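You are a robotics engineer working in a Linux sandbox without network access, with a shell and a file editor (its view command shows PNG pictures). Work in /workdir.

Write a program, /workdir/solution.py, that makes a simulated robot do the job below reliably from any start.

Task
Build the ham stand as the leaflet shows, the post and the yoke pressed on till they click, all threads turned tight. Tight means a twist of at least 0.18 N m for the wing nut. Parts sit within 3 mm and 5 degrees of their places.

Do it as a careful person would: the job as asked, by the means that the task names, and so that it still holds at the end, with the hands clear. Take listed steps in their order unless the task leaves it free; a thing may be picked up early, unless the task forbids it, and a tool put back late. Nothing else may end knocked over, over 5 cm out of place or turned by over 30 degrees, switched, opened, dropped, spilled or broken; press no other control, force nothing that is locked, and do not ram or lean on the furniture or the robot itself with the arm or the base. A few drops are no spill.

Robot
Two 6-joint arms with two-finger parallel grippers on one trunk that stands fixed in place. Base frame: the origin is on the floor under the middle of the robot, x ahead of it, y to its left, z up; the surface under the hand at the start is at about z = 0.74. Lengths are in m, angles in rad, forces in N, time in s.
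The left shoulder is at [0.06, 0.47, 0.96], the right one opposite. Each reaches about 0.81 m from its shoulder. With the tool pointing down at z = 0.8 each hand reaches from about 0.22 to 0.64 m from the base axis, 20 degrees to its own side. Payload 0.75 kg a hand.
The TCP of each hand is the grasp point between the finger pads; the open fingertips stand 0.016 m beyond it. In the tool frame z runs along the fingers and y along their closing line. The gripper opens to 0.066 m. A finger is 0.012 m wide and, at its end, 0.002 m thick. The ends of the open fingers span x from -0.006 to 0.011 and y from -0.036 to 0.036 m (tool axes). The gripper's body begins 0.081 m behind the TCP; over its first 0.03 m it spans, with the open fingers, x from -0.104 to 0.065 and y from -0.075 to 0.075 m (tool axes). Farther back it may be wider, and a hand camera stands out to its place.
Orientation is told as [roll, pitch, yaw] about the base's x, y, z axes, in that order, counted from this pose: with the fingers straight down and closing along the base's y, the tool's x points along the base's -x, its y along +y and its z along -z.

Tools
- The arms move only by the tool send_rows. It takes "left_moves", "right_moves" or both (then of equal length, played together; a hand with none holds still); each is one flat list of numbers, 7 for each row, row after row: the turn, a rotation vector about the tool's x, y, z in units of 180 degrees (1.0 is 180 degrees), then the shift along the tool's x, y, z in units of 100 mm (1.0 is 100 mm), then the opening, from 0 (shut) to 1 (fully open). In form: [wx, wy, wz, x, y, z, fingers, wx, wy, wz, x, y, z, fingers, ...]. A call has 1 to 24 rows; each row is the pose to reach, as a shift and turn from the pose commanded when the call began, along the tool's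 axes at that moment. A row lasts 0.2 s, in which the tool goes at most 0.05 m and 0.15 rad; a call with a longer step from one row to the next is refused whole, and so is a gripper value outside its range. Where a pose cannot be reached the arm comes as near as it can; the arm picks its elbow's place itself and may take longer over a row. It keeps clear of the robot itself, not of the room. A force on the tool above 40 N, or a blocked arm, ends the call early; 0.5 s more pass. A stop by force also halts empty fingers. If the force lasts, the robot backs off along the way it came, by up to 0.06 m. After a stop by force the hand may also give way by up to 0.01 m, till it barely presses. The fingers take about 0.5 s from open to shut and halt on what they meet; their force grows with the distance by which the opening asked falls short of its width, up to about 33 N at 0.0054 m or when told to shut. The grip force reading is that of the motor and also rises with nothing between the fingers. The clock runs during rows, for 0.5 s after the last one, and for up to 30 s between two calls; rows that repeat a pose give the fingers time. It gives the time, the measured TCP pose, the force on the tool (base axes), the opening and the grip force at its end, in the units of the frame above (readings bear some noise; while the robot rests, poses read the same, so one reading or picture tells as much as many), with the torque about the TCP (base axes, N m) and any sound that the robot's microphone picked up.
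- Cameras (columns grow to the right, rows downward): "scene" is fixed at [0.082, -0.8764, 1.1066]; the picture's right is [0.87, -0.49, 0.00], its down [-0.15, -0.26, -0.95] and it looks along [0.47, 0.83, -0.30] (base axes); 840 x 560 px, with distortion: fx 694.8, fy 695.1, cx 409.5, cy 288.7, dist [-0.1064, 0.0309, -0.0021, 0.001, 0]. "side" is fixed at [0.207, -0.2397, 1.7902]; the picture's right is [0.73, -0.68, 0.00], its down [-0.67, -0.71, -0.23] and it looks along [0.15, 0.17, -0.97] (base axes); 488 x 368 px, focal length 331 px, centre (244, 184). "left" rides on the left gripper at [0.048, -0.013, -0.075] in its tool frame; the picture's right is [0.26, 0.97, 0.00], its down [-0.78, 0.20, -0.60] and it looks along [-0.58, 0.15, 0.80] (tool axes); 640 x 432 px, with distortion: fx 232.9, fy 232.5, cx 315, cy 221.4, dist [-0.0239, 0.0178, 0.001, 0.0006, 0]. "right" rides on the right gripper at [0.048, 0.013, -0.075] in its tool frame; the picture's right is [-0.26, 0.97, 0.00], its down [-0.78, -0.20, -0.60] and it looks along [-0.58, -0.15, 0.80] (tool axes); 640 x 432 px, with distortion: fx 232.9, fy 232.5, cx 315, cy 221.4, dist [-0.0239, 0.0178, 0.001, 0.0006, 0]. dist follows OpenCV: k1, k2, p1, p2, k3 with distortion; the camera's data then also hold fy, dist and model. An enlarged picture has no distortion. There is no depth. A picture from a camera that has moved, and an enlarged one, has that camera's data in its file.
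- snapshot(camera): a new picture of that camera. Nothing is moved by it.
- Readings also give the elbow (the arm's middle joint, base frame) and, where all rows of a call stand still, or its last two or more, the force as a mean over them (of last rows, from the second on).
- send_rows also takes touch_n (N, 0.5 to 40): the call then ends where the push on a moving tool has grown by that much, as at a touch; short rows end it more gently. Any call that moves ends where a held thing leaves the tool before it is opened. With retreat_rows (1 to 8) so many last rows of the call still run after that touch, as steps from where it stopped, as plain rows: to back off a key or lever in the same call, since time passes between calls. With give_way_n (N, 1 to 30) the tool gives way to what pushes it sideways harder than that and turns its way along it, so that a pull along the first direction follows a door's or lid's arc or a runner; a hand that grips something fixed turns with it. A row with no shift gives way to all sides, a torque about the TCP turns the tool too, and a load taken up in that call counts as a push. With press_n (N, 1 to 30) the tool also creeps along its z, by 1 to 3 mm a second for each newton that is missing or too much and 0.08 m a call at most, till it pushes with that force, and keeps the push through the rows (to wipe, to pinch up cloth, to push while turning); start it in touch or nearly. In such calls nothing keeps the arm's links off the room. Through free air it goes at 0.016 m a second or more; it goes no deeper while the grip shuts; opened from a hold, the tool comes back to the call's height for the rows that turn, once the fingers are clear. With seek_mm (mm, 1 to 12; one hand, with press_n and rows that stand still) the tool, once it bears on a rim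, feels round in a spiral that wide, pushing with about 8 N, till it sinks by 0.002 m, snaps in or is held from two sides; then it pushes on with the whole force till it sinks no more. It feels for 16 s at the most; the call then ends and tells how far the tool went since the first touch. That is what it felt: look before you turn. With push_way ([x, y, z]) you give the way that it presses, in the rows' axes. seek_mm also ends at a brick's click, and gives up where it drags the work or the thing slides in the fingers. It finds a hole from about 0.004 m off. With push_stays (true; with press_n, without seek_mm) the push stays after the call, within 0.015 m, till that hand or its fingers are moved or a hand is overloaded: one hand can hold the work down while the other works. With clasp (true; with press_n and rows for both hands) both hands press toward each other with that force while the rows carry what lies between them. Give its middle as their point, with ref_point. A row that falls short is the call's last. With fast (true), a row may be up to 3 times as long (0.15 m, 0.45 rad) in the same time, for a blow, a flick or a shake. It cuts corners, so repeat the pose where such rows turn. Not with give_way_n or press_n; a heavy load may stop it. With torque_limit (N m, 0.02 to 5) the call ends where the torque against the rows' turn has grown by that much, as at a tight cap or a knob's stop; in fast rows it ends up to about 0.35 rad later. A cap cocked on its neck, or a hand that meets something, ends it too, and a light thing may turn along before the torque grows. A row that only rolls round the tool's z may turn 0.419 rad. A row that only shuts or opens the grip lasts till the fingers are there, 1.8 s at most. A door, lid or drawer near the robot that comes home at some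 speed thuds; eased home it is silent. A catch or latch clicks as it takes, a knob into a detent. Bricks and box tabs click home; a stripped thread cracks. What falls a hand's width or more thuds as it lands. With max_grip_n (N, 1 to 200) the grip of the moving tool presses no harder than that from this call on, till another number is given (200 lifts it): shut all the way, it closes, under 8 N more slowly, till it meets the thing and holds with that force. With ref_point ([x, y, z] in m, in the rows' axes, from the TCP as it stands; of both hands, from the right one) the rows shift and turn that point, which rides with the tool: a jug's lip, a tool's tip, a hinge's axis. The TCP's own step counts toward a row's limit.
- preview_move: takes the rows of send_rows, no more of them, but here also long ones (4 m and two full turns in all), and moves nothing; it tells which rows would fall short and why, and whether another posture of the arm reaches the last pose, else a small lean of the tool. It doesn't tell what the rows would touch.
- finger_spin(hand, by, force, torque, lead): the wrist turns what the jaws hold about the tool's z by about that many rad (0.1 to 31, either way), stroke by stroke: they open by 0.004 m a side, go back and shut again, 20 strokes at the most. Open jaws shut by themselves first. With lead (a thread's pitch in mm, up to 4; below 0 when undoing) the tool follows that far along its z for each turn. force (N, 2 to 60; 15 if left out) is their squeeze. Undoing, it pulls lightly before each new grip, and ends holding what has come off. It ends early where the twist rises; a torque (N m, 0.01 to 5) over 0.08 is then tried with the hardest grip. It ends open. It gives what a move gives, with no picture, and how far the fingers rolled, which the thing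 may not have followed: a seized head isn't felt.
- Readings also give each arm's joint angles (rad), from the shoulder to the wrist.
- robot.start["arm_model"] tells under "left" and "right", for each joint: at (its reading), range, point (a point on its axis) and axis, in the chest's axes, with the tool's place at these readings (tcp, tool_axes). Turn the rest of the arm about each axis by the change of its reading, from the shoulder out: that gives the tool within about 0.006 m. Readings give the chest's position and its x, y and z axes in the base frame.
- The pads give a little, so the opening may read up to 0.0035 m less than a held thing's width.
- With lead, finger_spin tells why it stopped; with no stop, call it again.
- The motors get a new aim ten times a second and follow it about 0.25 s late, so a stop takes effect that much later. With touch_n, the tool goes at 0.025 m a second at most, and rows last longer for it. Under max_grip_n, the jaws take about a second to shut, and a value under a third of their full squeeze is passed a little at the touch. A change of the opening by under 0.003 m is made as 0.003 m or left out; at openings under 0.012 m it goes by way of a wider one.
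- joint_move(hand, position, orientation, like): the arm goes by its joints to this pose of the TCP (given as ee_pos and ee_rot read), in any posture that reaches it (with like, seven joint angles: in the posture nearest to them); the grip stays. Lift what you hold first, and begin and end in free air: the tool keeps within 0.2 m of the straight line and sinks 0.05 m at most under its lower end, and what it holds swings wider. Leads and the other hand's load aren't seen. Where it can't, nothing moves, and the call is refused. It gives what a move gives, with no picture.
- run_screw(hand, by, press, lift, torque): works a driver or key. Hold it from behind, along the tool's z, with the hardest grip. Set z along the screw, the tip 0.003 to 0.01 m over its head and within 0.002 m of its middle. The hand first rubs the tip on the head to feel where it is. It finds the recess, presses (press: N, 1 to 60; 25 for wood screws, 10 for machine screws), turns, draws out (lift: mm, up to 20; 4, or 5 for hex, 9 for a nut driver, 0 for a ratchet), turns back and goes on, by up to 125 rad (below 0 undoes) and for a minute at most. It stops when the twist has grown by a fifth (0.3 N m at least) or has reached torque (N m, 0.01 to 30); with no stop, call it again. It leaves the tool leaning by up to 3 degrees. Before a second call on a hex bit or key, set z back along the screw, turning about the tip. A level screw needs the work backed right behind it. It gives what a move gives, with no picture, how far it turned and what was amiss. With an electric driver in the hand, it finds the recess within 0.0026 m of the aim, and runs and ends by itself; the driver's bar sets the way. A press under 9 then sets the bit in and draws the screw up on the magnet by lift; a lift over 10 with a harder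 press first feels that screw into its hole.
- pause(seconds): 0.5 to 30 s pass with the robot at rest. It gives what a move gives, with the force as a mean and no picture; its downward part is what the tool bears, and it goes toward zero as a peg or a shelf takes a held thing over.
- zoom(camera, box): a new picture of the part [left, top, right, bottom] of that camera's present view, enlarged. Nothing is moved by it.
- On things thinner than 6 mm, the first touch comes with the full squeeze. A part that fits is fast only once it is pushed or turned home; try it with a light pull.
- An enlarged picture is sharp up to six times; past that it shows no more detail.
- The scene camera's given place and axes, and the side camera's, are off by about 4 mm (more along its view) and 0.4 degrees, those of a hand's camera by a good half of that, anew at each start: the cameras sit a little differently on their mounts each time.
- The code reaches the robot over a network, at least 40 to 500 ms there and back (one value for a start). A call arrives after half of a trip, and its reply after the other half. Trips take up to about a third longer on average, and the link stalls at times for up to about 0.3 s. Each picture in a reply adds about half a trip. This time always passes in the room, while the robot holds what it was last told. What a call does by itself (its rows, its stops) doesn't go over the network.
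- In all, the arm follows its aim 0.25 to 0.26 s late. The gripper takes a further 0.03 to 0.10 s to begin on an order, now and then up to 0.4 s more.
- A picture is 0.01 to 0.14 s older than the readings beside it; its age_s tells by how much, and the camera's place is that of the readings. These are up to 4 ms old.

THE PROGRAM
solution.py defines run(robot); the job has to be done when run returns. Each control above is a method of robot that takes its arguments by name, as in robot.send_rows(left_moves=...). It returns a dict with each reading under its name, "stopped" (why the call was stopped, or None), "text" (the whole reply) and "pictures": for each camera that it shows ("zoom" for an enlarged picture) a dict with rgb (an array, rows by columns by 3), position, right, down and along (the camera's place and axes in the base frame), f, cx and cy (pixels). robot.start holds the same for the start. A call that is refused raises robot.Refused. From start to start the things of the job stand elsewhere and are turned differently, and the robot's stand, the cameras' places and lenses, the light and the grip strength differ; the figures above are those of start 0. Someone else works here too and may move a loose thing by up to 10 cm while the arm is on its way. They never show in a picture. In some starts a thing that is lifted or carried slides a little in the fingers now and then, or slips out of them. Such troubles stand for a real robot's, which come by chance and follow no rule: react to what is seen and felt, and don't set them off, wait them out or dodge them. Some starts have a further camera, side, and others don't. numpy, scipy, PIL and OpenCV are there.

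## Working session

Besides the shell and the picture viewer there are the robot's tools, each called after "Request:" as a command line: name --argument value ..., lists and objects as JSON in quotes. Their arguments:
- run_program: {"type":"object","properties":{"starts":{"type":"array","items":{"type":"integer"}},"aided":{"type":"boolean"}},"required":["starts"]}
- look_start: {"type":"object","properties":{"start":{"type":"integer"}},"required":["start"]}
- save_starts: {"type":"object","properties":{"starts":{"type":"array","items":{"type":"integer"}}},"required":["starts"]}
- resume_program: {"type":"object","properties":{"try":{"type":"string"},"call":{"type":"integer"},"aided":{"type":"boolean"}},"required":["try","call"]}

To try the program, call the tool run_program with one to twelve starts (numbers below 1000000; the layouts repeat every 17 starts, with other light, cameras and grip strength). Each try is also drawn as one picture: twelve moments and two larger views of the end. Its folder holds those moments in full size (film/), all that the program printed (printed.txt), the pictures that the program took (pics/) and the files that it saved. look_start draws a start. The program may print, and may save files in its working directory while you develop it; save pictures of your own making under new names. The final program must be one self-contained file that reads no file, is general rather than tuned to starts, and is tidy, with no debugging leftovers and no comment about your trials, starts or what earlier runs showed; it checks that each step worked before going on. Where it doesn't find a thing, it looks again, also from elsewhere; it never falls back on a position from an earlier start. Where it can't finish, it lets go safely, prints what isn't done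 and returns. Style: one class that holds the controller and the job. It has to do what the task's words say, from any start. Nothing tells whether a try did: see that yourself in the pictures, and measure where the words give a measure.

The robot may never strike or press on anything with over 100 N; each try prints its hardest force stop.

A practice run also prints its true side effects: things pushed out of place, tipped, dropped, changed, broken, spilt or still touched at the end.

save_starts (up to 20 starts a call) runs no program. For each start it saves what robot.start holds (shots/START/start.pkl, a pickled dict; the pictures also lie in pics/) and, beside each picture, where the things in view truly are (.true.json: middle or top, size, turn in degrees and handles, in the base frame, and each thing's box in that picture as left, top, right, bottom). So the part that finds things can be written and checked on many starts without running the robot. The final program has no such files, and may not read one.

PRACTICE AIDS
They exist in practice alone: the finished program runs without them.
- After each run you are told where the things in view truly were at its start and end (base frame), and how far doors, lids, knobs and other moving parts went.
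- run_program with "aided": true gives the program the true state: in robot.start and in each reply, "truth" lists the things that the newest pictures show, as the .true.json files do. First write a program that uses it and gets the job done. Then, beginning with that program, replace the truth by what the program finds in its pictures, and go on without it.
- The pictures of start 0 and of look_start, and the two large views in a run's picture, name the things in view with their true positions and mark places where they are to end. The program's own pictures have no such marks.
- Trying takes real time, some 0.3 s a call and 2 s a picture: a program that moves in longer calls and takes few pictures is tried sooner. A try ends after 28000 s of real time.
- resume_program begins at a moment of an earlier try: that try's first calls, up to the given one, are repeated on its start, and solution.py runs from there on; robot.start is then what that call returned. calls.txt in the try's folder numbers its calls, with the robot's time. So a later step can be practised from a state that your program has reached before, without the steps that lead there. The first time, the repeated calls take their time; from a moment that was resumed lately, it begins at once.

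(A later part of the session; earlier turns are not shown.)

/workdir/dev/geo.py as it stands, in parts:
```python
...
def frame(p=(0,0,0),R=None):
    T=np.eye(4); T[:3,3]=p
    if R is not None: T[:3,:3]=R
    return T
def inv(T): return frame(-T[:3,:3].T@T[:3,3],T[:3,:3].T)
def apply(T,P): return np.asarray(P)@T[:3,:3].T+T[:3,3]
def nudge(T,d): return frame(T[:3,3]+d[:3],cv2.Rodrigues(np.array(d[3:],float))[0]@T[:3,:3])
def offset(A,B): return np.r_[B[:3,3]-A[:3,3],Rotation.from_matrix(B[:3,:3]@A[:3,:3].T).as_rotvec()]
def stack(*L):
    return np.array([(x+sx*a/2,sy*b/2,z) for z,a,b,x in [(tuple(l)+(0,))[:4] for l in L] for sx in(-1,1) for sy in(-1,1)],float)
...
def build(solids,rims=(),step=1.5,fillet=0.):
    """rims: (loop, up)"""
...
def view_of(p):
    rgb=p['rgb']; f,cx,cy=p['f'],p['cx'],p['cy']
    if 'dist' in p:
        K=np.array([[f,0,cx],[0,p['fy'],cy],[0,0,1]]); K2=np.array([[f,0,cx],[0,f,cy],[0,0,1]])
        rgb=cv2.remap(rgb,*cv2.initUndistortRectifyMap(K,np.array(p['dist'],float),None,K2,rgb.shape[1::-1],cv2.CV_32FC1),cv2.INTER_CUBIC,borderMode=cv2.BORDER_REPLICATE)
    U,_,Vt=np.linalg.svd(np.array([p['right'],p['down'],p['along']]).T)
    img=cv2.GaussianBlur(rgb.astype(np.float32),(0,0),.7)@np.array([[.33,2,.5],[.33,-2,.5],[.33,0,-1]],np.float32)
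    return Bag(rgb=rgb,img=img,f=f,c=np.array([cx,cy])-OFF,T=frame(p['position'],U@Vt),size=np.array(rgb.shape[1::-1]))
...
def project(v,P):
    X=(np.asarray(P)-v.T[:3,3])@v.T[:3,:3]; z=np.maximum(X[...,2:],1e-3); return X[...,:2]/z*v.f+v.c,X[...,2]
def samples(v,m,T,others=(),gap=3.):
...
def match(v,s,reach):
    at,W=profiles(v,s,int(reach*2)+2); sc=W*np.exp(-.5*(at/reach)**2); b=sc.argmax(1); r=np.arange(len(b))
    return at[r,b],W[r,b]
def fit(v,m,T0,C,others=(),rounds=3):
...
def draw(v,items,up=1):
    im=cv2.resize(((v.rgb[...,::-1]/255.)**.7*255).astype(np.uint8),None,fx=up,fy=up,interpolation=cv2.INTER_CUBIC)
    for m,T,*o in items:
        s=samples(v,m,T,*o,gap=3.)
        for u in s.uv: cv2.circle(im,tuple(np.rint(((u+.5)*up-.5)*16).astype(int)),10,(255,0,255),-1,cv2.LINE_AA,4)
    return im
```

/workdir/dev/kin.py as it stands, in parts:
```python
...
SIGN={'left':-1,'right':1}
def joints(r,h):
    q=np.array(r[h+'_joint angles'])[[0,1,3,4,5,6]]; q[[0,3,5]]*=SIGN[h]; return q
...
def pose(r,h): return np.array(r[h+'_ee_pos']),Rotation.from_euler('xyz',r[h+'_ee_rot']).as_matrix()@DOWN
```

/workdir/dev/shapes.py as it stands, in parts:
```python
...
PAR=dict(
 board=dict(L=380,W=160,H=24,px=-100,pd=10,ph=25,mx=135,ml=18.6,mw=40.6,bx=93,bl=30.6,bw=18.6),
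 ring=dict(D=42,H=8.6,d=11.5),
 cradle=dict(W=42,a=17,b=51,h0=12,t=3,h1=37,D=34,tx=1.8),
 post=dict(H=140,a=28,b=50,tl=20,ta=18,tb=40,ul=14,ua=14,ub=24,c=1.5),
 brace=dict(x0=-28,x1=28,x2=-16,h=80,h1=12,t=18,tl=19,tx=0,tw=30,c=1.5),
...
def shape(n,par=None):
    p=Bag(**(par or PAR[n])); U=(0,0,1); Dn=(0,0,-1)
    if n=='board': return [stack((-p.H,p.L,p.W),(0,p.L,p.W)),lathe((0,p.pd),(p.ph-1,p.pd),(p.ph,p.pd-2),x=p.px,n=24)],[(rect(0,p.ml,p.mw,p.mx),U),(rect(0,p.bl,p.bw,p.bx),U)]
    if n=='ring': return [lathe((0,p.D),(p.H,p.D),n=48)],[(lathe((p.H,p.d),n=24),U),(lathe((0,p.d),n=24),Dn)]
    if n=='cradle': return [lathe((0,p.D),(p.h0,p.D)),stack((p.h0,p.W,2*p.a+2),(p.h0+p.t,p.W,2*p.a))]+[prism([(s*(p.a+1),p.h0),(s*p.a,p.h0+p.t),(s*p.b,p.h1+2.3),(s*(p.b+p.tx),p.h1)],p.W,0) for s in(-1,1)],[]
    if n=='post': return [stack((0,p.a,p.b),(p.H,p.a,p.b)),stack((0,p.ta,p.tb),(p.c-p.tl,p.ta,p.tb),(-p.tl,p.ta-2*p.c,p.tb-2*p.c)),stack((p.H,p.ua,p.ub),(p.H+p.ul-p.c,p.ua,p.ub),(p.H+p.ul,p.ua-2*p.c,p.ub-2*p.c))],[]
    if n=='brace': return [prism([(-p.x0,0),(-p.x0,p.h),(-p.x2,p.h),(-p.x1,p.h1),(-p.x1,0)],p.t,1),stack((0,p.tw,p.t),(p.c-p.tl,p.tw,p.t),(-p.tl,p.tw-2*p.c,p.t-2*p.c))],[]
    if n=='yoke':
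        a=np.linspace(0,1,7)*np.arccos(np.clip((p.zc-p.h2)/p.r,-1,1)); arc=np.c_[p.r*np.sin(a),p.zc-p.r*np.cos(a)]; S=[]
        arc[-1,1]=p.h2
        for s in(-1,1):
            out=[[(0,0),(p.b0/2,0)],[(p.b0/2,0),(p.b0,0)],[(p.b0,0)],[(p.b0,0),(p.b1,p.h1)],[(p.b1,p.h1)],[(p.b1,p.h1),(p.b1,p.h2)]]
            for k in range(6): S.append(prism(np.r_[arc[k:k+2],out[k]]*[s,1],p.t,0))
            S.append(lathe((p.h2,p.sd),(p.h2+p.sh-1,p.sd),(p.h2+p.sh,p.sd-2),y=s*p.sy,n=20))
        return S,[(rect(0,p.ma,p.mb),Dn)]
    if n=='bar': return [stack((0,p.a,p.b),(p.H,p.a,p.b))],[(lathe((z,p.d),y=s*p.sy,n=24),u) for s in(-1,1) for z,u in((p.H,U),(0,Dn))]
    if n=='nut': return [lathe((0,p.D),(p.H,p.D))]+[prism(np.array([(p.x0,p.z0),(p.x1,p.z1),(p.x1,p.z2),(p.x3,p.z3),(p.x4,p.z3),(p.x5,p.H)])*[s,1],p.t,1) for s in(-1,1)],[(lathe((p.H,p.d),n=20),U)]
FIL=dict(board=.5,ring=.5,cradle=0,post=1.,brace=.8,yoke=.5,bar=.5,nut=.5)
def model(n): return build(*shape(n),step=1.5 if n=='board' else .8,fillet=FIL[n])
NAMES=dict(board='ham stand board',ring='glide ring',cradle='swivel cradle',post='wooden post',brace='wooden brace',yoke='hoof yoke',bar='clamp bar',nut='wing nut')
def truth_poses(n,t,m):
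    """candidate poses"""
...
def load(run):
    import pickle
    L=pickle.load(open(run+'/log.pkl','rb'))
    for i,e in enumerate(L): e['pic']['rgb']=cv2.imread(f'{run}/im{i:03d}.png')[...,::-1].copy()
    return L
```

```bash
cd /workdir/dev; cat > t2.py <<'EOF'
from shapes import *
import shapes,pickle,time,sys,json
def crude_fingers(gap=.066):
    return [(build([np.array([(x,s*(gap*500+y),z) for x,y,z in[(-6,-2,19),(8,-2,19),(-6,6,19),(8,6,19),(-18,-2,-85),(22,-2,-85),(-18,45,-50),(22,45,-50),(-18,45,-85),(22,45,-85)]],float)],step=50).planes) for s in(-1,1)]
FP=sum(crude_fingers(),[])
def obs(n):
    out=[]
    for run in('005_start16','005_start3','005_start9','004_start0','004_start13','004_start4'):
        for e in LOG[run]:
            t=e['tag'][1]
            if t==NAMES[n]: t=[x for x in e['r']['truth'] if x['name']==t][-1]
            if isinstance(t,dict) and t['name']==NAMES[n]:
                v=view_of(e['pic']); h=e['tag'][0]; hand=h in SIGN
                oth=[(FP,frame(*pose(e['r'],h)),0)] if hand else []
                out.append(Bag(v=v,t=t,oth=oth,hand=hand))
    return out
LOG={r:load('/workdir/runs/'+r) for r in('005_start16','005_start3','005_start9','004_start0','004_start13','004_start4')}
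if __name__=='__main__':
  PAR['board'].update(px=-90,mx=130,bx=88) if PAR['board']['px']==-100 else 0
  if PAR['cradle']['D']==34: PAR['cradle'].update(D=38,a=17.5,h0=13,b=50.5,h1=36.7)
  for n in sys.argv[1:]:
    m=model(n); O=obs(n); keys=list(PAR[n]); x0=np.array([PAR[n][k] for k in keys],float); x=x0.copy()
    for o in O:
        best=None; s=.012 if o.hand else .005; a=.06 if o.hand else .006
        for T in truth_poses(n,o.t,m):
            for rep in range(3 if o.hand else 1):
                f=fit(o.v,m,nudge(T,np.r_[np.random.normal(size=3)*.006*(rep>0),0,0,0]),np.diag([s,s,s/2,a,a,a+.01])**2,o.oth)
                if f and(best is None or f.score>best.score): best=f
        o.f=best
    O=[o for o in O if o.f and o.f.score>.3]
    for o in O: o.T=o.f.T; o.T0=o.T
    sig=np.array([.05 if (n,k) in(('board','L'),('board','W'),('ring','D'),('cradle','W'),('post','b'),('yoke','b1'),('bar','b'),('nut','D'),('brace','x0'),('brace','x1')) else 1.5 for k in keys])
    for it in range(14):
        m=model(n); dV=[]
        for k in keys:
            p=dict(PAR[n]); p[k]+=.01; so,ri=shape(n,p); dV.append((np.concatenate(so+[L for L,_ in ri])/1e3-m.V)/.01)
        dV=np.array(dV); A=np.diag(1/sig**2); b=-(x-x0)/sig**2; K=[]
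        for o in O:
            s=samples(o.v,m,o.T,o.oth); sc=o.v.f/np.linalg.norm(o.T[:3,3]-o.v.T[:3,3])/1e3
            reach=max(1.2,sc*1.2*.75**it); r,w=match(o.v,s,reach); w=w/(1+(r/reach)**2)**2/reach**2*.3
            u=m.u[s.k][None,:,None]; dP=(dV[:,m.i[s.k]]*(1-u)+dV[:,m.j[s.k]]*u)@o.T[:3,:3].T
            Jp=np.einsum('knd,nd->nk',dP,s.J[:,:3]); a=.03 if o.hand else .004; Ci=np.diag(1/np.array([.01,.01,.005,a,a,.03])**2)
            Hi=np.linalg.inv((s.J.T*w)@s.J+Ci); B=(s.J.T*w)@Jp; g=(s.J.T*w)@r-Ci@offset(o.T0,o.T)
            A+=(Jp.T*w)@Jp-B.T@Hi@B; b+=(Jp.T*w)@r-B.T@Hi@g; K.append((Hi,B,g)); o.sc=np.mean(match(o.v,s,1.2)[1]*np.exp(-.5*match(o.v,s,1.2)[0]**2))
        d=np.linalg.solve(A,b); x+=d; PAR[n].update(zip(keys,map(float,x)))
        for o,(Hi,B,g) in zip(O,K): o.T=nudge(o.T,Hi@(g-B@d))
    print(n,len(O),' '.join('%s=%.2f'%kv for kv in PAR[n].items())); print('   ',np.round([o.sc for o in O],2))
    P=json.load(open('par.json')) if os.path.exists('par.json') else {}; P[n]=PAR[n]; json.dump(P,open('par.json','w'))
    m=model(n); ims=[]
    for o in sorted(O,key=lambda o:-o.v.f/np.linalg.norm(o.T[:3,3]-o.v.T[:3,3]))[:6]:
        im=draw(o.v,[(m,o.T,o.oth)],2); uv=project(o.v,apply(o.T,m.V))[0]*2; c=(uv.min(0)+uv.max(0))/2; s=max((uv.max(0)-uv.min(0))*[1,1.4])*1.1
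        ims.append(cv2.resize(cv2.getRectSubPix(im,(int(s),int(s/1.4)),tuple(c)),(504,360),interpolation=cv2.INTER_AREA))
    cv2.imwrite(f'/workdir/pics/{n}.png',np.vstack([np.hstack(ims[k*3:k*3+3]) for k in range(2)]))
EOF
python3 t2.py board ring cradle post brace yoke bar nut; python3 t2.py board ring cradle post brace yoke bar nut | grep -v '^ '
```

```text
board 21 L=380.00 W=159.99 H=24.21 px=-90.02 pd=9.88 ph=24.03 mx=130.34 ml=18.82 mw=39.20 bx=91.18 bl=28.51 bw=19.25
    [0.85 0.81 0.74 0.79 0.87 0.79 0.84 0.82 0.75 0.88 0.89 0.83 0.83 0.74
 0.68 0.88 0.91 0.78 0.82 0.76 0.81]
ring 15 D=42.01 H=8.47 d=11.07
    [0.8  0.86 0.83 0.85 0.8  0.84 0.8  0.9  0.76 0.86 0.87 0.83 0.77 0.53
 0.76]
cradle 15 W=41.93 a=18.70 b=50.73 h0=13.86 t=2.90 h1=36.83 D=38.36 tx=1.41
    [0.72 0.71 0.71 0.72 0.67 0.71 0.67 0.68 0.71 0.71 0.73 0.79 0.68 0.7
 0.69]
post 14 H=140.26 a=27.44 b=50.00 tl=19.47 ta=18.28 tb=38.59 ul=14.08 ua=14.28 ub=24.46 c=1.52
    [0.74 0.77 0.67 0.61 0.77 0.73 0.7  0.64 0.73 0.67 0.71 0.69 0.54 0.51]
brace 15 x0=-27.98 x1=27.97 x2=-14.06 h=80.14 h1=13.86 t=17.85 tl=19.19 tx=0.00 tw=28.76 c=1.52
    [0.65 0.5  0.73 0.84 0.79 0.77 0.67 0.71 0.53 0.57 0.78 0.78 0.76 0.69
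 0.63]
yoke 11 t=31.90 b0=29.64 b1=56.00 h1=26.04 h2=49.82 r=27.05 zc=49.64 sy=42.04 sd=7.85 sh=22.34 ma=14.51 mb=24.23
    [0.58 0.74 0.71 0.67 0.56 0.57 0.47 0.45 0.4  0.34 0.7 ]
bar 15 a=25.97 b=112.00 H=13.92 sy=42.01 d=9.73
    [0.77 0.75 0.9  0.91 0.88 0.91 0.78 0.87 0.71 0.81 0.77 0.66 0.72 0.72
 0.79]
nut 25 D=19.99 H=11.67 d=8.95 t=3.88 x0=9.48 z0=1.34 x1=19.66 z1=10.50 z2=20.25 x3=17.45 z3=22.97 x4=11.71 x5=6.64
    [0.56 0.54 0.64 0.59 0.52 0.55 0.56 0.56 0.5  0.61 0.63 0.67 0.47 0.48
 0.45 0.39 0.62 0.66 0.35 0.47 0.45 0.52 0.51 0.58 0.52]
board 21 L=380.01 W=159.98 H=24.22 px=-90.01 pd=9.88 ph=23.28 mx=130.81 ml=19.21 mw=39.13 bx=91.33 bl=28.75 bw=19.27
ring 15 D=42.02 H=8.47 d=11.07
cradle 15 W=41.88 a=18.72 b=50.84 h0=13.89 t=2.82 h1=36.88 D=38.43 tx=1.37
post 14 H=140.07 a=27.13 b=49.98 tl=19.28 ta=18.26 tb=38.51 ul=15.39 ua=14.12 ub=24.38 c=1.52
brace 15 x0=-27.97 x1=27.96 x2=-14.03 h=80.16 h1=14.02 t=17.87 tl=19.20 tx=0.00 tw=28.44 c=1.51
yoke 12 t=31.79 b0=30.07 b1=55.99 h1=24.12 h2=49.96 r=27.07 zc=49.88 sy=42.05 sd=7.86 sh=22.30 ma=14.31 mb=24.67
bar 15 a=25.96 b=112.00 H=13.91 sy=42.01 d=9.72
nut 27 D=19.91 H=12.18 d=9.65 t=3.91 x0=10.49 z0=1.21 x1=19.70 z1=10.98 z2=20.39 x3=17.47 z3=22.97 x4=11.55 x5=6.63
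```

```bash
cd /workdir; python3 - <<'EOF'
import cv2,numpy as np
cv2.imwrite('pics/a.png',np.vstack([cv2.imread(f'pics/{n}.png') for n in('post','yoke')]))
cv2.imwrite('pics/b.png',np.vstack([cv2.imread(f'pics/{n}.png') for n in('nut','board')]))
EOF
```

```text
(no output)
```

View /workdir/pics/a.png

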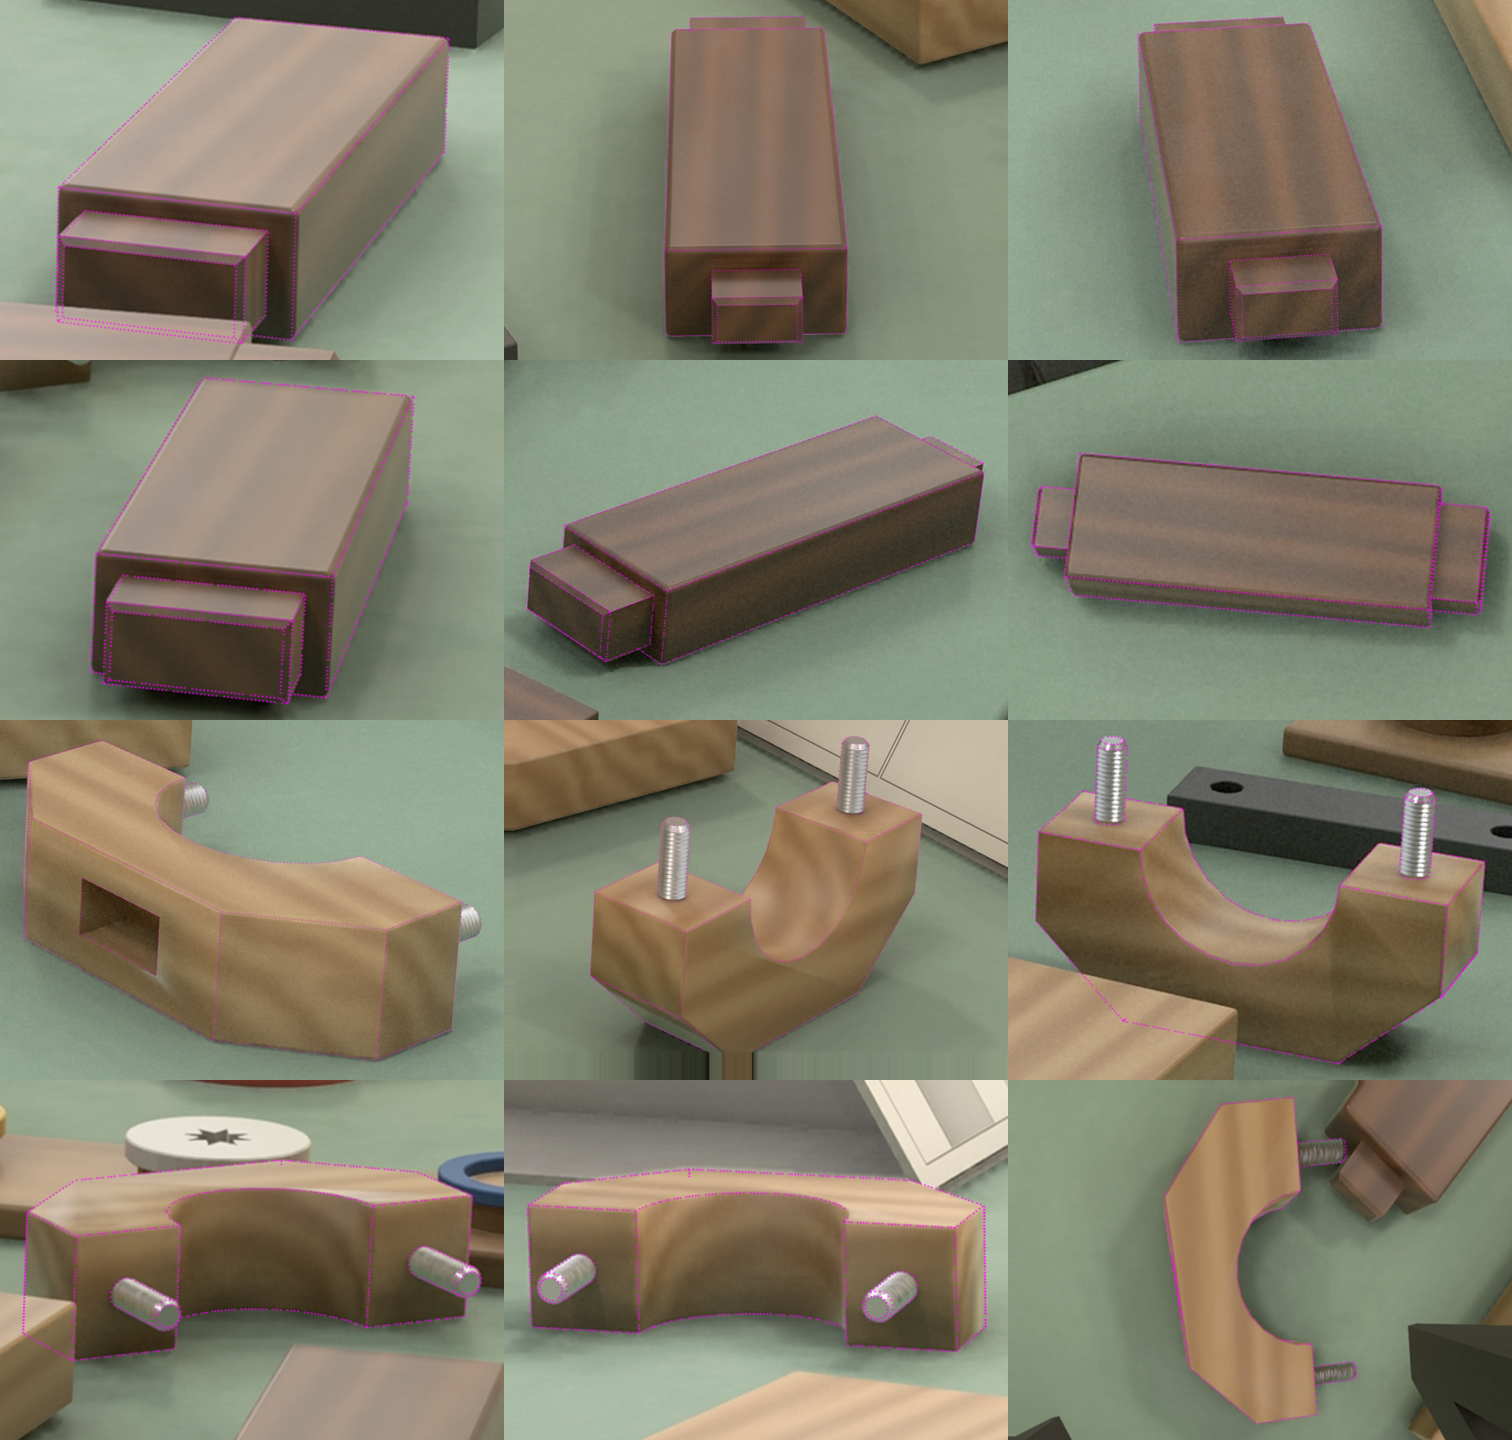

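View /workdir/pics/b.png

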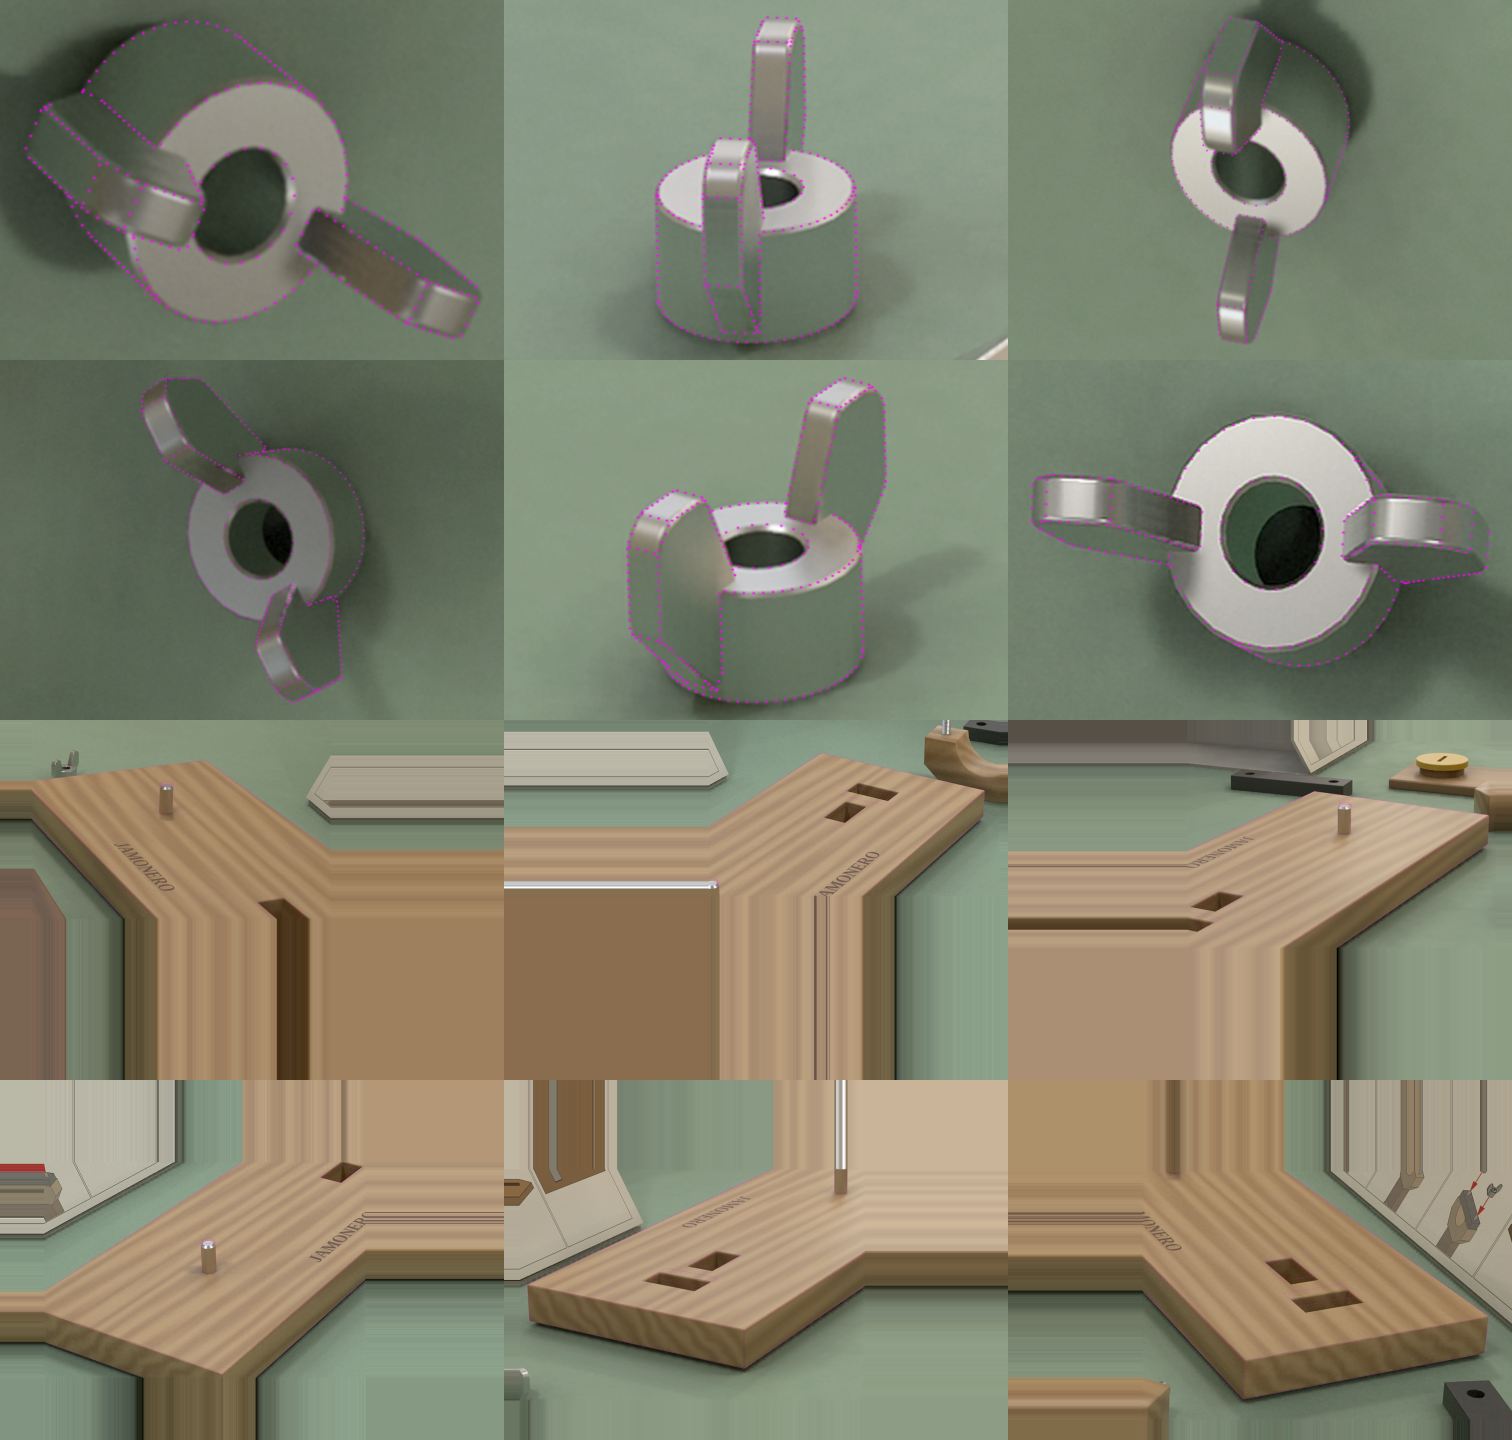

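```bash
cd /workdir/dev; cat > t3.py <<'EOF'
from t2 import *
O=obs('board'); m=model('board'); ims=[]
for o in O[:18:3]:
    f=fit(o.v,m,truth_poses('board',o.t,m)[0],np.diag([.005,.005,.003,.005,.005,.015])**2)
    X,Y=np.meshgrid(np.arange(70,160,.2),np.arange(-25,25,.2)); uv=project(o.v,apply(f.T,np.dstack([X,Y,0*X])/1e3))[0].astype(np.float32)
    im=cv2.remap(o.v.rgb[...,::-1].copy(),uv[...,0],uv[...,1],cv2.INTER_CUBIC)
    for x in range(70,160,10): cv2.line(im,((x-70)*5,0),((x-70)*5,25),(255,255,255),1); cv2.putText(im,str(x),((x-70)*5+2,12),0,.4,(255,255,255))
    ims.append(im)
top=np.vstack([np.hstack(ims[k*3:k*3+3]) for k in range(2)])
L=LOG['005_start3']; g=[cv2.resize(((e['pic']['rgb'][...,::-1]/255.)**.55*255).astype(np.uint8),(675,453)) for e in L if e['tag'][0]=='right' and e['tag'][1] in('gripper','finger')]
cv2.imwrite('/workdir/pics/a.png',np.vstack([top,np.hstack([g[6],g[8]]),np.hstack([g[1],g[4]])]))
EOF
python3 t3.py
```

```text
(no output)
```

View /workdir/pics/a.png

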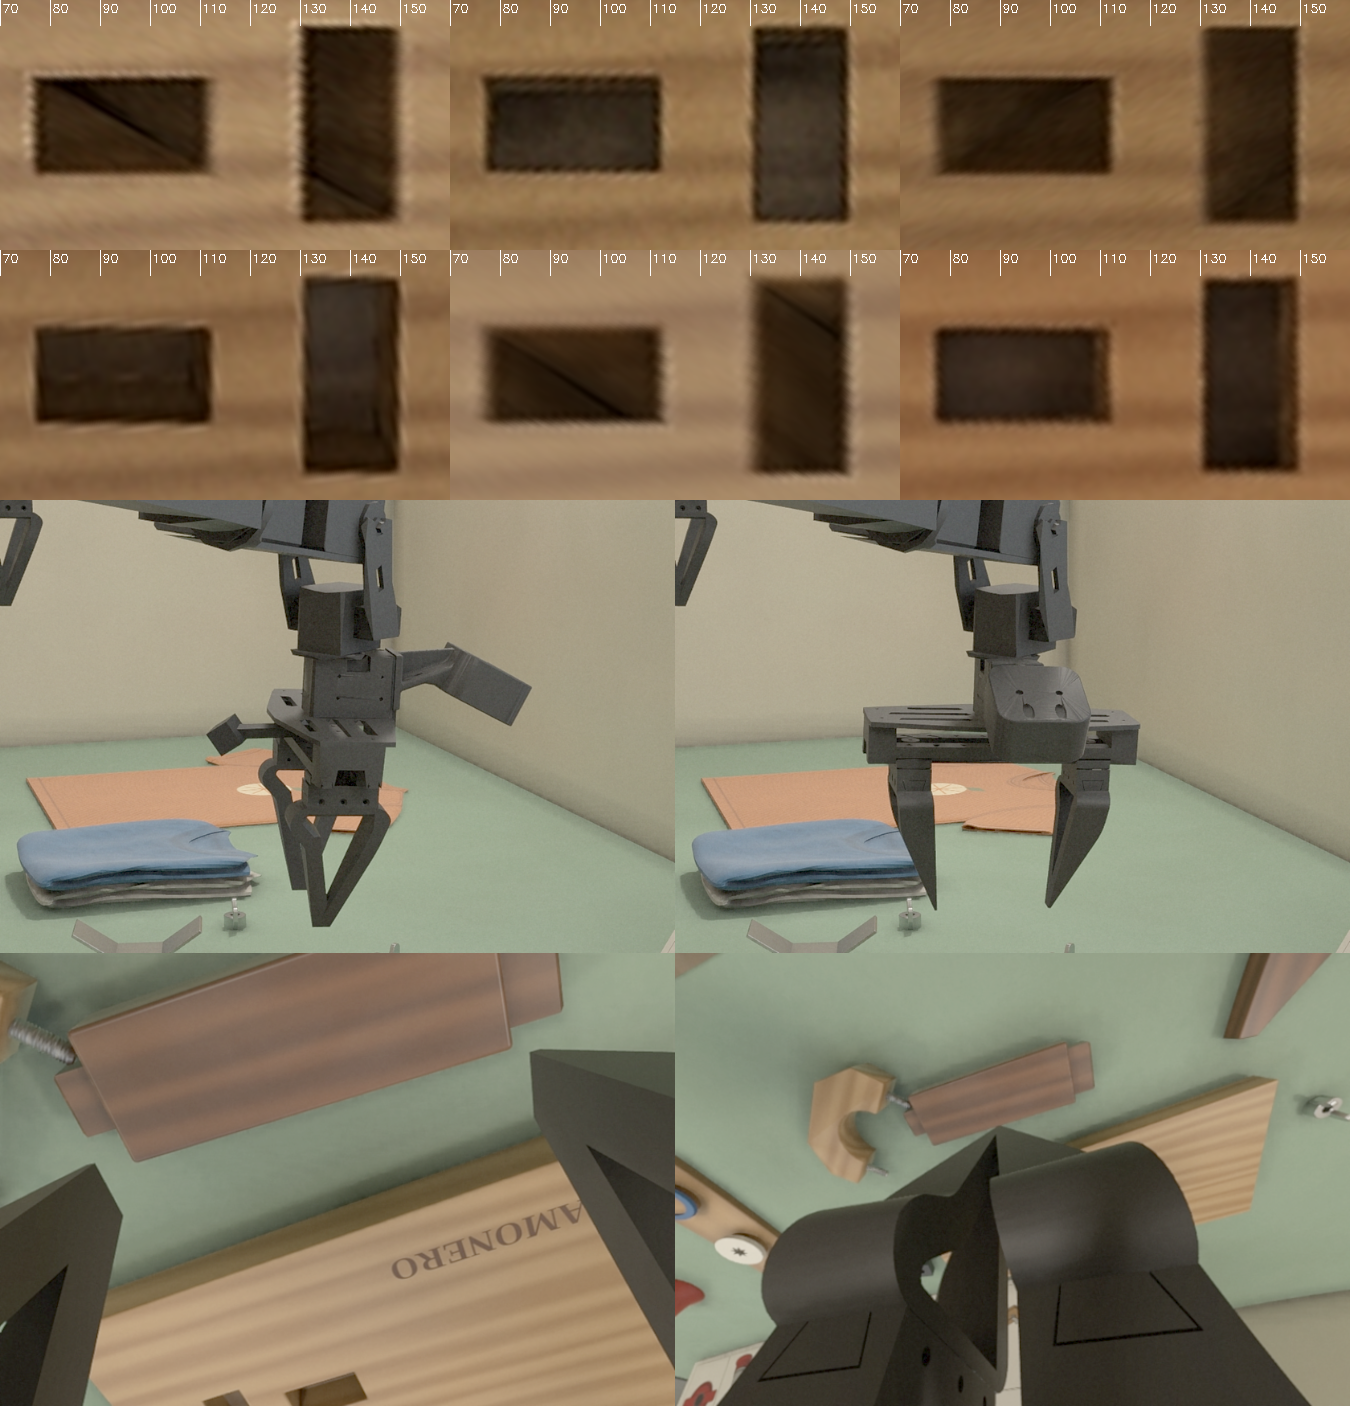

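```bash
cd /workdir/dev; python3 - <<'EOF'
import re,json
s=open('shapes.py').read()
s=s.replace("stack((0,p.tw,p.t),(p.c-p.tl,p.tw,p.t),(-p.tl,p.tw-2*p.c,p.t-2*p.c))","stack((0,p.tw,p.t,p.tx),(p.c-p.tl,p.tw,p.t,p.tx),(-p.tl,p.tw-2*p.c,p.t-2*p.c,p.tx))")
s=s.replace("[stack((0,p.a,p.b),(p.H,p.a,p.b)),stack((0,p.ta","[stack((0,p.a-2*p.e,p.b-2*p.e),(p.e,p.a,p.b-2*p.e),(p.e,p.a-2*p.e,p.b),(p.H-p.e,p.a,p.b-2*p.e),(p.H-p.e,p.a-2*p.e,p.b),(p.H,p.a-2*p.e,p.b-2*p.e)),stack((0,p.ta")
s=s.replace("post=1.,","post=0,")
open('shapes.py','w').write(s)
P=json.load(open('par.json')); P['board'].update(mx=140,bx=94.7,bl=35.3,H=25,ph=24); P['brace'].update(tx=-3,tw=34.3); P['post'].update(e=1.4,a=28,ul=14.5); P['nut'].update(x0=9.8,z0=1.2,d=9)
json.dump(P,open('par.json','w'))
EOF
python3 t2.py board post brace; python3 t2.py board post brace yoke
cat > t3.py <<'EOF'
from t2 import *
L=LOG['005_start16']; g=[e for e in L if e['tag'][0]=='right' and e['tag'][1] in('gripper','finger')]
def show(e,k,box=None):
    v=view_of(e['pic']); im=((v.rgb[...,::-1]/255.)**.45*255).astype(np.uint8)
    return cv2.resize(im,None,fx=k,fy=k,interpolation=cv2.INTER_CUBIC)
a=show(g[0],1.5); b=show(g[2],1.5); c=np.hstack([show(g[6],1.5)[100:750,300:940],show(g[7],1.5)[100:750,300:940],show(g[8],1.5)[100:750,300:940]])
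cv2.imwrite('/workdir/pics/a.png',np.vstack([np.hstack([a,b]),c])); print(g[0]['r']['right_finger_gap'],g[2]['r']['right_finger_gap'],g[0]['pic']['f'],g[0]['pic']['cx'],g[0]['pic']['cy'])
for r in LOG:
    for h in SIGN:
        e=[e for e in LOG[r] if e['tag'][0]==h][0]; T=inv(frame(*pose(e['r'],h)))@view_of(e['pic']).T; p,R=fk(h,joints(e['r'],h)); print(r,h,T[:3,3].round(4),T[:3,2].round(3),T[:3,0].round(3),e['pic']['f'],offset(frame(p,R),frame(*pose(e['r'],h))).round(4))
EOF
python3 t3.py
```

```text
board 21 L=380.01 W=159.98 H=24.39 px=-90.01 pd=9.90 ph=23.34 mx=140.06 ml=19.16 mw=39.27 bx=94.53 bl=35.15 bw=19.34
    [0.9  0.81 0.8  0.84 0.88 0.95 0.91 0.81 0.81 0.94 0.9  0.95 0.9  0.66
 0.72 0.96 0.91 0.95 0.89 0.83 0.89]
post 14 H=140.23 a=26.62 b=49.90 tl=19.61 ta=18.10 tb=38.32 ul=15.59 ua=13.94 ub=24.23 c=1.46 e=0.06
    [0.75 0.8  0.73 0.64 0.81 0.79 0.79 0.66 0.78 0.73 0.77 0.73 0.64 0.52]
brace 15 x0=-27.95 x1=27.95 x2=-14.09 h=80.24 h1=14.07 t=17.97 tl=19.20 tx=-3.02 tw=34.37 c=1.51
    [0.71 0.54 0.83 0.88 0.82 0.83 0.74 0.75 0.64 0.6  0.82 0.81 0.8  0.7
 0.74]
board 21 L=380.01 W=159.98 H=24.24 px=-89.96 pd=9.87 ph=23.23 mx=140.04 ml=19.09 mw=39.13 bx=94.51 bl=35.11 bw=19.27
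    [0.91 0.82 0.82 0.84 0.88 0.95 0.91 0.83 0.82 0.94 0.9  0.95 0.89 0.76
 0.74 0.95 0.91 0.95 0.89 0.83 0.87]
post 14 H=140.41 a=26.47 b=49.88 tl=19.47 ta=18.22 tb=38.26 ul=15.69 ua=13.94 ub=24.22 c=1.46 e=0.01
    [0.73 0.79 0.73 0.68 0.83 0.82 0.79 0.69 0.78 0.74 0.77 0.74 0.66 0.58]
brace 15 x0=-27.95 x1=27.94 x2=-14.08 h=80.25 h1=14.09 t=17.98 tl=19.19 tx=-3.03 tw=34.38 c=1.51
    [0.71 0.54 0.82 0.88 0.81 0.84 0.74 0.75 0.64 0.6  0.82 0.81 0.8  0.7
 0.74]
yoke 11 t=31.81 b0=30.12 b1=55.99 h1=24.05 h2=49.88 r=27.08 zc=49.74 sy=42.05 sd=7.86 sh=22.29 ma=14.12 mb=24.70
    [0.68 0.74 0.71 0.69 0.64 0.7  0.61 0.68 0.56 0.53 0.72]
0.0659 0.033 232.9 315.0 221.4
005_start16 left [ 0.0481 -0.0131 -0.075 ] [-0.578  0.153  0.802] [ 0.256  0.967 -0.   ] 232.9 [-0.0006  0.0003 -0.      0.001   0.0015  0.0013]
005_start16 right [ 0.0479  0.0123 -0.0738] [-0.576 -0.151  0.803] [-0.255  0.967 -0.001] 232.9 [-0.0006 -0.0008  0.0002  0.0011  0.0009 -0.0024]
005_start3 left [ 0.048 -0.012 -0.075] [-0.577  0.152  0.802] [0.258 0.966 0.002] 232.9 [-0.0004  0.0003  0.0001  0.0008 -0.0004 -0.0015]
005_start3 right [ 0.0464  0.0132 -0.0751] [-0.578 -0.154  0.802] [-0.257  0.966  0.001] 232.9 [-0.0001 -0.0003  0.0003 -0.0003 -0.0002 -0.0005]
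005_start9 left [ 0.0471 -0.0121 -0.075 ] [-0.575  0.152  0.804] [0.256 0.967 0.   ] 232.9 [-0.0006  0.0002 -0.0002  0.0011  0.0009 -0.0001]
005_start9 right [ 0.0469  0.0114 -0.073 ] [-0.574 -0.153  0.804] [-0.256  0.967  0.001] 232.9 [ 0.0003 -0.0002  0.0007  0.0017 -0.0026 -0.0009]
004_start0 left [ 0.0484 -0.0129 -0.0751] [-0.579  0.153  0.801] [0.257 0.966 0.001] 232.9 [ 0.0004  0.0004 -0.0004  0.0006  0.0011  0.0005]
004_start0 right [ 0.0489  0.012  -0.075 ] [-0.577 -0.151  0.803] [-0.254  0.967  0.   ] 232.9 [ 0.0001  0.0001  0.0002  0.0005 -0.0004 -0.0028]
004_start13 left [ 0.0472 -0.0126 -0.0752] [-0.576  0.153  0.803] [ 0.256  0.967 -0.   ] 232.9 [-0.0003  0.0006  0.      0.0001  0.0012  0.0012]
004_start13 right [ 0.047   0.0125 -0.0741] [-0.576 -0.155  0.803] [-0.257  0.966  0.002] 232.9 [-0.0007  0.0003  0.0002  0.0003 -0.0011  0.0007]
004_start4 left [ 0.0483 -0.0125 -0.0749] [-0.576  0.152  0.803] [0.257 0.966 0.001] 232.9 [ 0.0002  0.001  -0.0002  0.0007  0.0005  0.0011]
004_start4 right [ 0.0463  0.0118 -0.0751] [-0.576 -0.151  0.803] [-0.255  0.967 -0.001] 232.9 [-0.0001 -0.0003  0.0001 -0.0001 -0.0004 -0.0018]
```

View /workdir/pics/a.png

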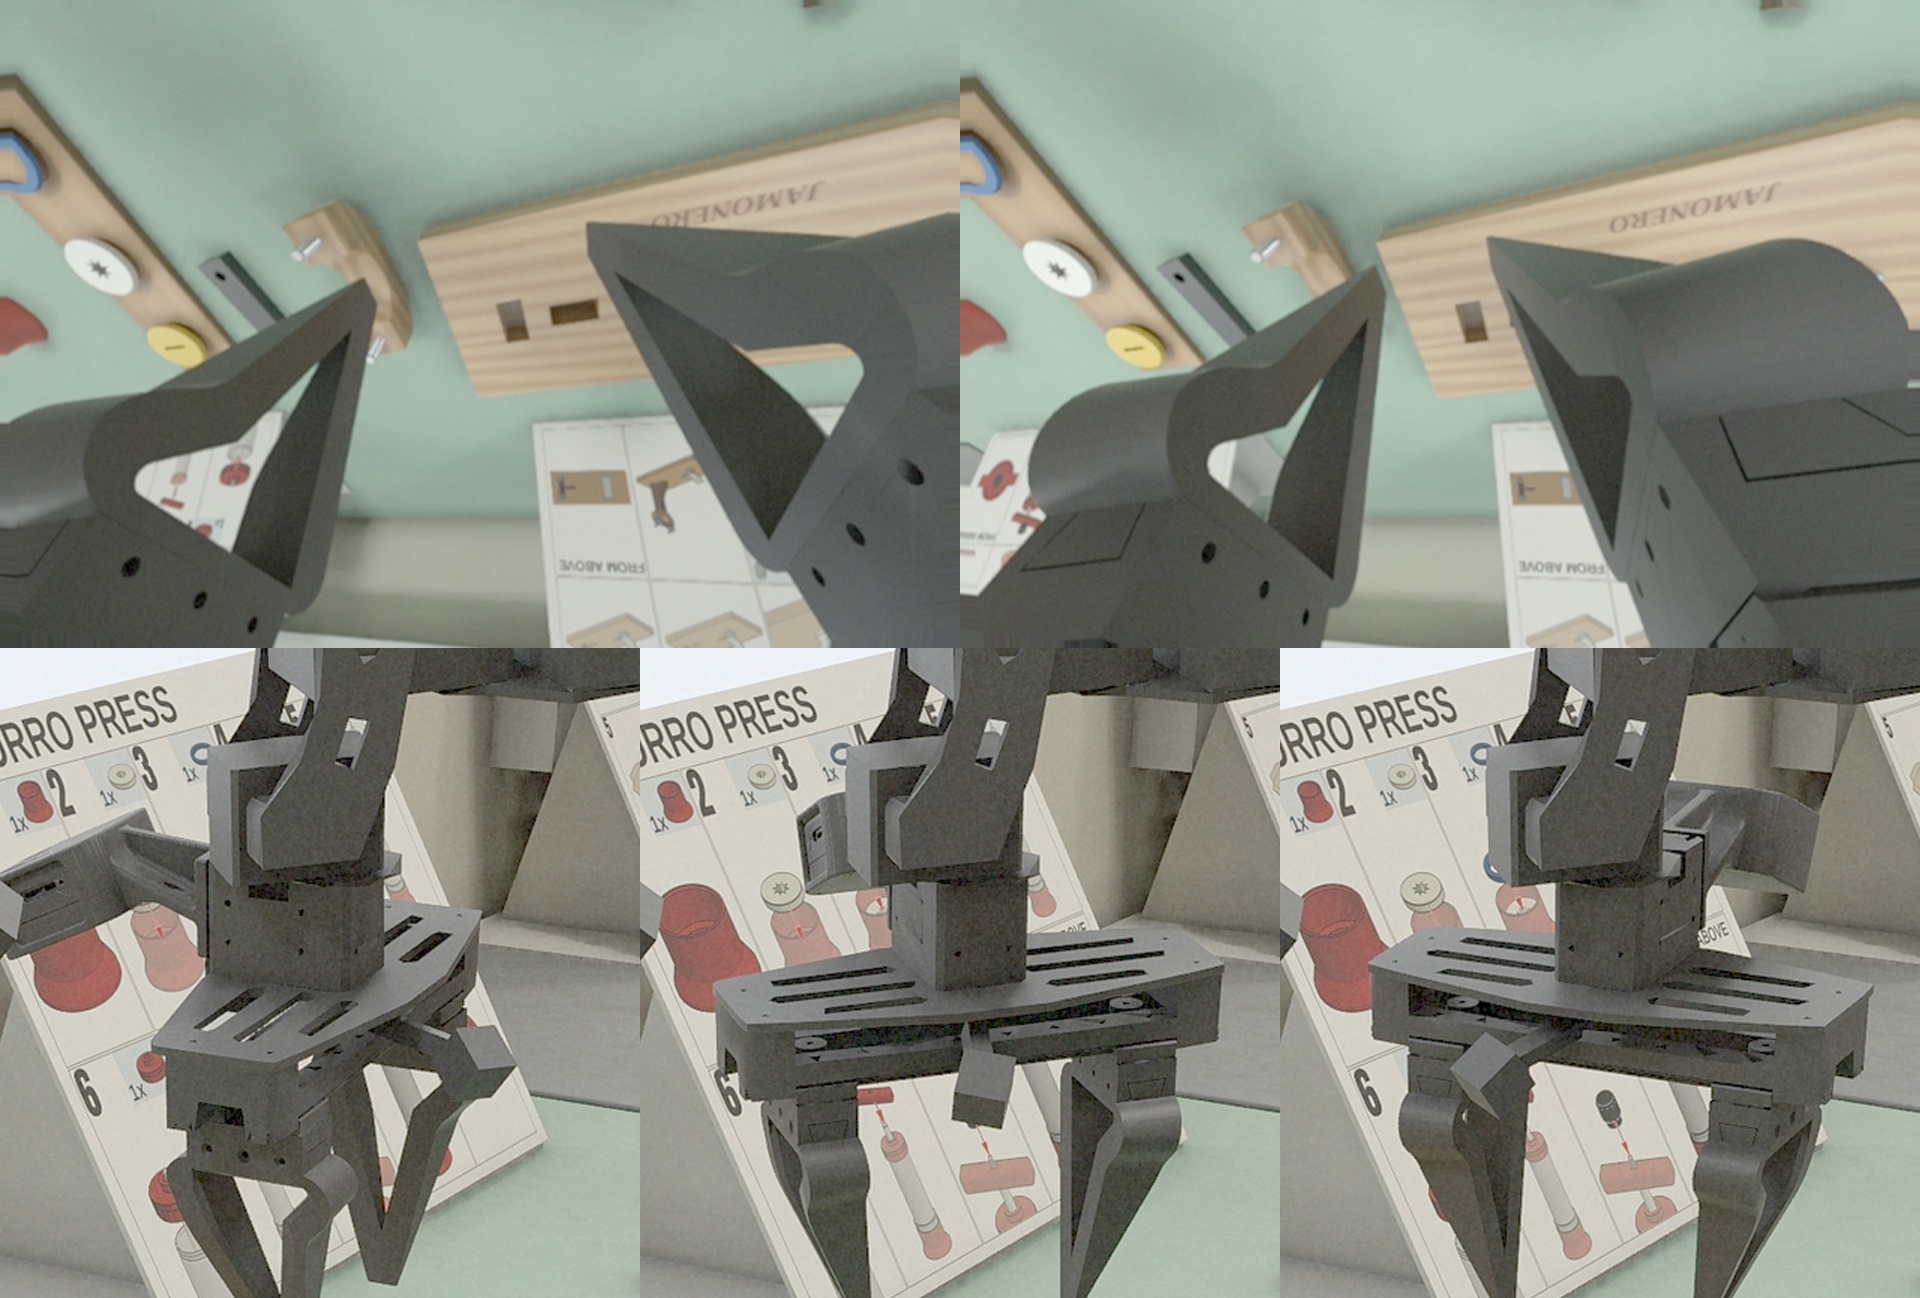

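```bash
cd /workdir/dev; cat > t3.py <<'EOF'
from geo import *
def mount(h):
    s=SIGN[h]; a=np.array([-.578,-.1525*s,.8017]); a/=np.linalg.norm(a); r=np.cross([0,0,-1.],a)*-1; r/=np.linalg.norm(r); r*=np.sign(r[1])
    return frame([.048,.013*s,-.075],np.c_[r,np.cross(a,r),a])
T=mount('right'); print(T)
def ray(u,v): return T[:3,:3]@[(u/1.5-315)/232.9,(v/1.5-221.4)/232.9,1]
def bp(u,v,y):
    d=ray(u,v); return ((T[:3,3]+d*(y/1e3-T[1,3])/d[1])*1e3).round(1)
for p in[(362,280),(377,312),(352,333),(318,590),(293,586),(220,365),(165,378),(110,405),(85,460),(95,515),(135,483),(240,440),(232,552)]: print(p,bp(*p,-33))
for p in[(587,223),(589,256),(615,272),(770,568),(768,540),(730,277),(840,245),(900,280),(912,390)]: print(p,bp(*p,33))
for p in[(1374,266),(1386,293),(1352,590),(1165,440),(1200,375),(1255,366)]: print(p,bp(p[0]-960,p[1],-16.5))
def tri(a,b,s):
    d1,d2=ray(*a),ray(b[0]-960,b[1]); o1=T[:3,3]-[0,s*.033,0]; o2=T[:3,3]-[0,s*.0165,0]; t=np.linalg.lstsq(np.c_[d1,-d2],o2-o1,rcond=None)[0]; return ((o1+t[0]*d1)*1e3).round(1)
print(tri((587,223),(1488,237),1),tri((362,280),(1374,266),-1),tri((377,312),(1386,293),-1),tri((95,515),(1178,497),-1),tri((130,567),(1209,552),-1))
EOF
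python3 t3.py
```

```text
[[-0.25511082 -0.77514874 -0.57798175  0.048     ]
 [ 0.96691182 -0.20451589 -0.15249519  0.013     ]
 [ 0.         -0.59776056  0.80167469 -0.075     ]
 [ 0.          0.          0.          1.        ]]
(362, 280) [  7.  -33.   20.8]
(377, 312) [ -4.7 -33.   19.9]
(352, 333) [  1.5 -33.    0.6]
(318, 590) [-17.3 -33.  -52.3]
(293, 586) [-10.2 -33.  -53.8]
(220, 365) [ 23.3 -33.  -35.6]
(165, 378) [ 27.7 -33.  -42.7]
(110, 405) [ 29.8 -33.  -49. ]
(85, 460) [ 27.5 -33.  -54.4]
(95, 515) [ 23.  -33.  -57.8]
(135, 483) [ 21.9 -33.  -53.7]
(240, 440) [ 13.3 -33.  -42. ]
(232, 552) [  4.7 -33.  -54.3]
(587, 223) [11.2 33.  11.6]
(589, 256) [ 1.9 33.  11.9]
(615, 272) [ 8.4 33.  -9.7]
(770, 568) [ -1.5  33.  -60.1]
(768, 540) [  1.8  33.  -58.6]
(730, 277) [ 26.3  33.  -44.8]
(840, 245) [ 33.7  33.  -54.2]
(900, 280) [ 33.4  33.  -58.2]
(912, 390) [ 28.1  33.  -61.4]
(1374, 266) [  6.4 -16.5  22.9]
(1386, 293) [ -4.2 -16.5  24.2]
(1352, 590) [-13.2 -16.5 -54.8]
(1165, 440) [ 28.8 -16.5 -56. ]
(1200, 375) [ 29.9 -16.5 -48.8]
(1255, 366) [ 24.7 -16.5 -41.9]
[ 7.3  2.1 20.9] [ 8.4  1.6 17.4] [-0.9  3.3 13.1] [ 19.6  -6.3 -55.4] [ 12.2  -6.1 -58.2]
```

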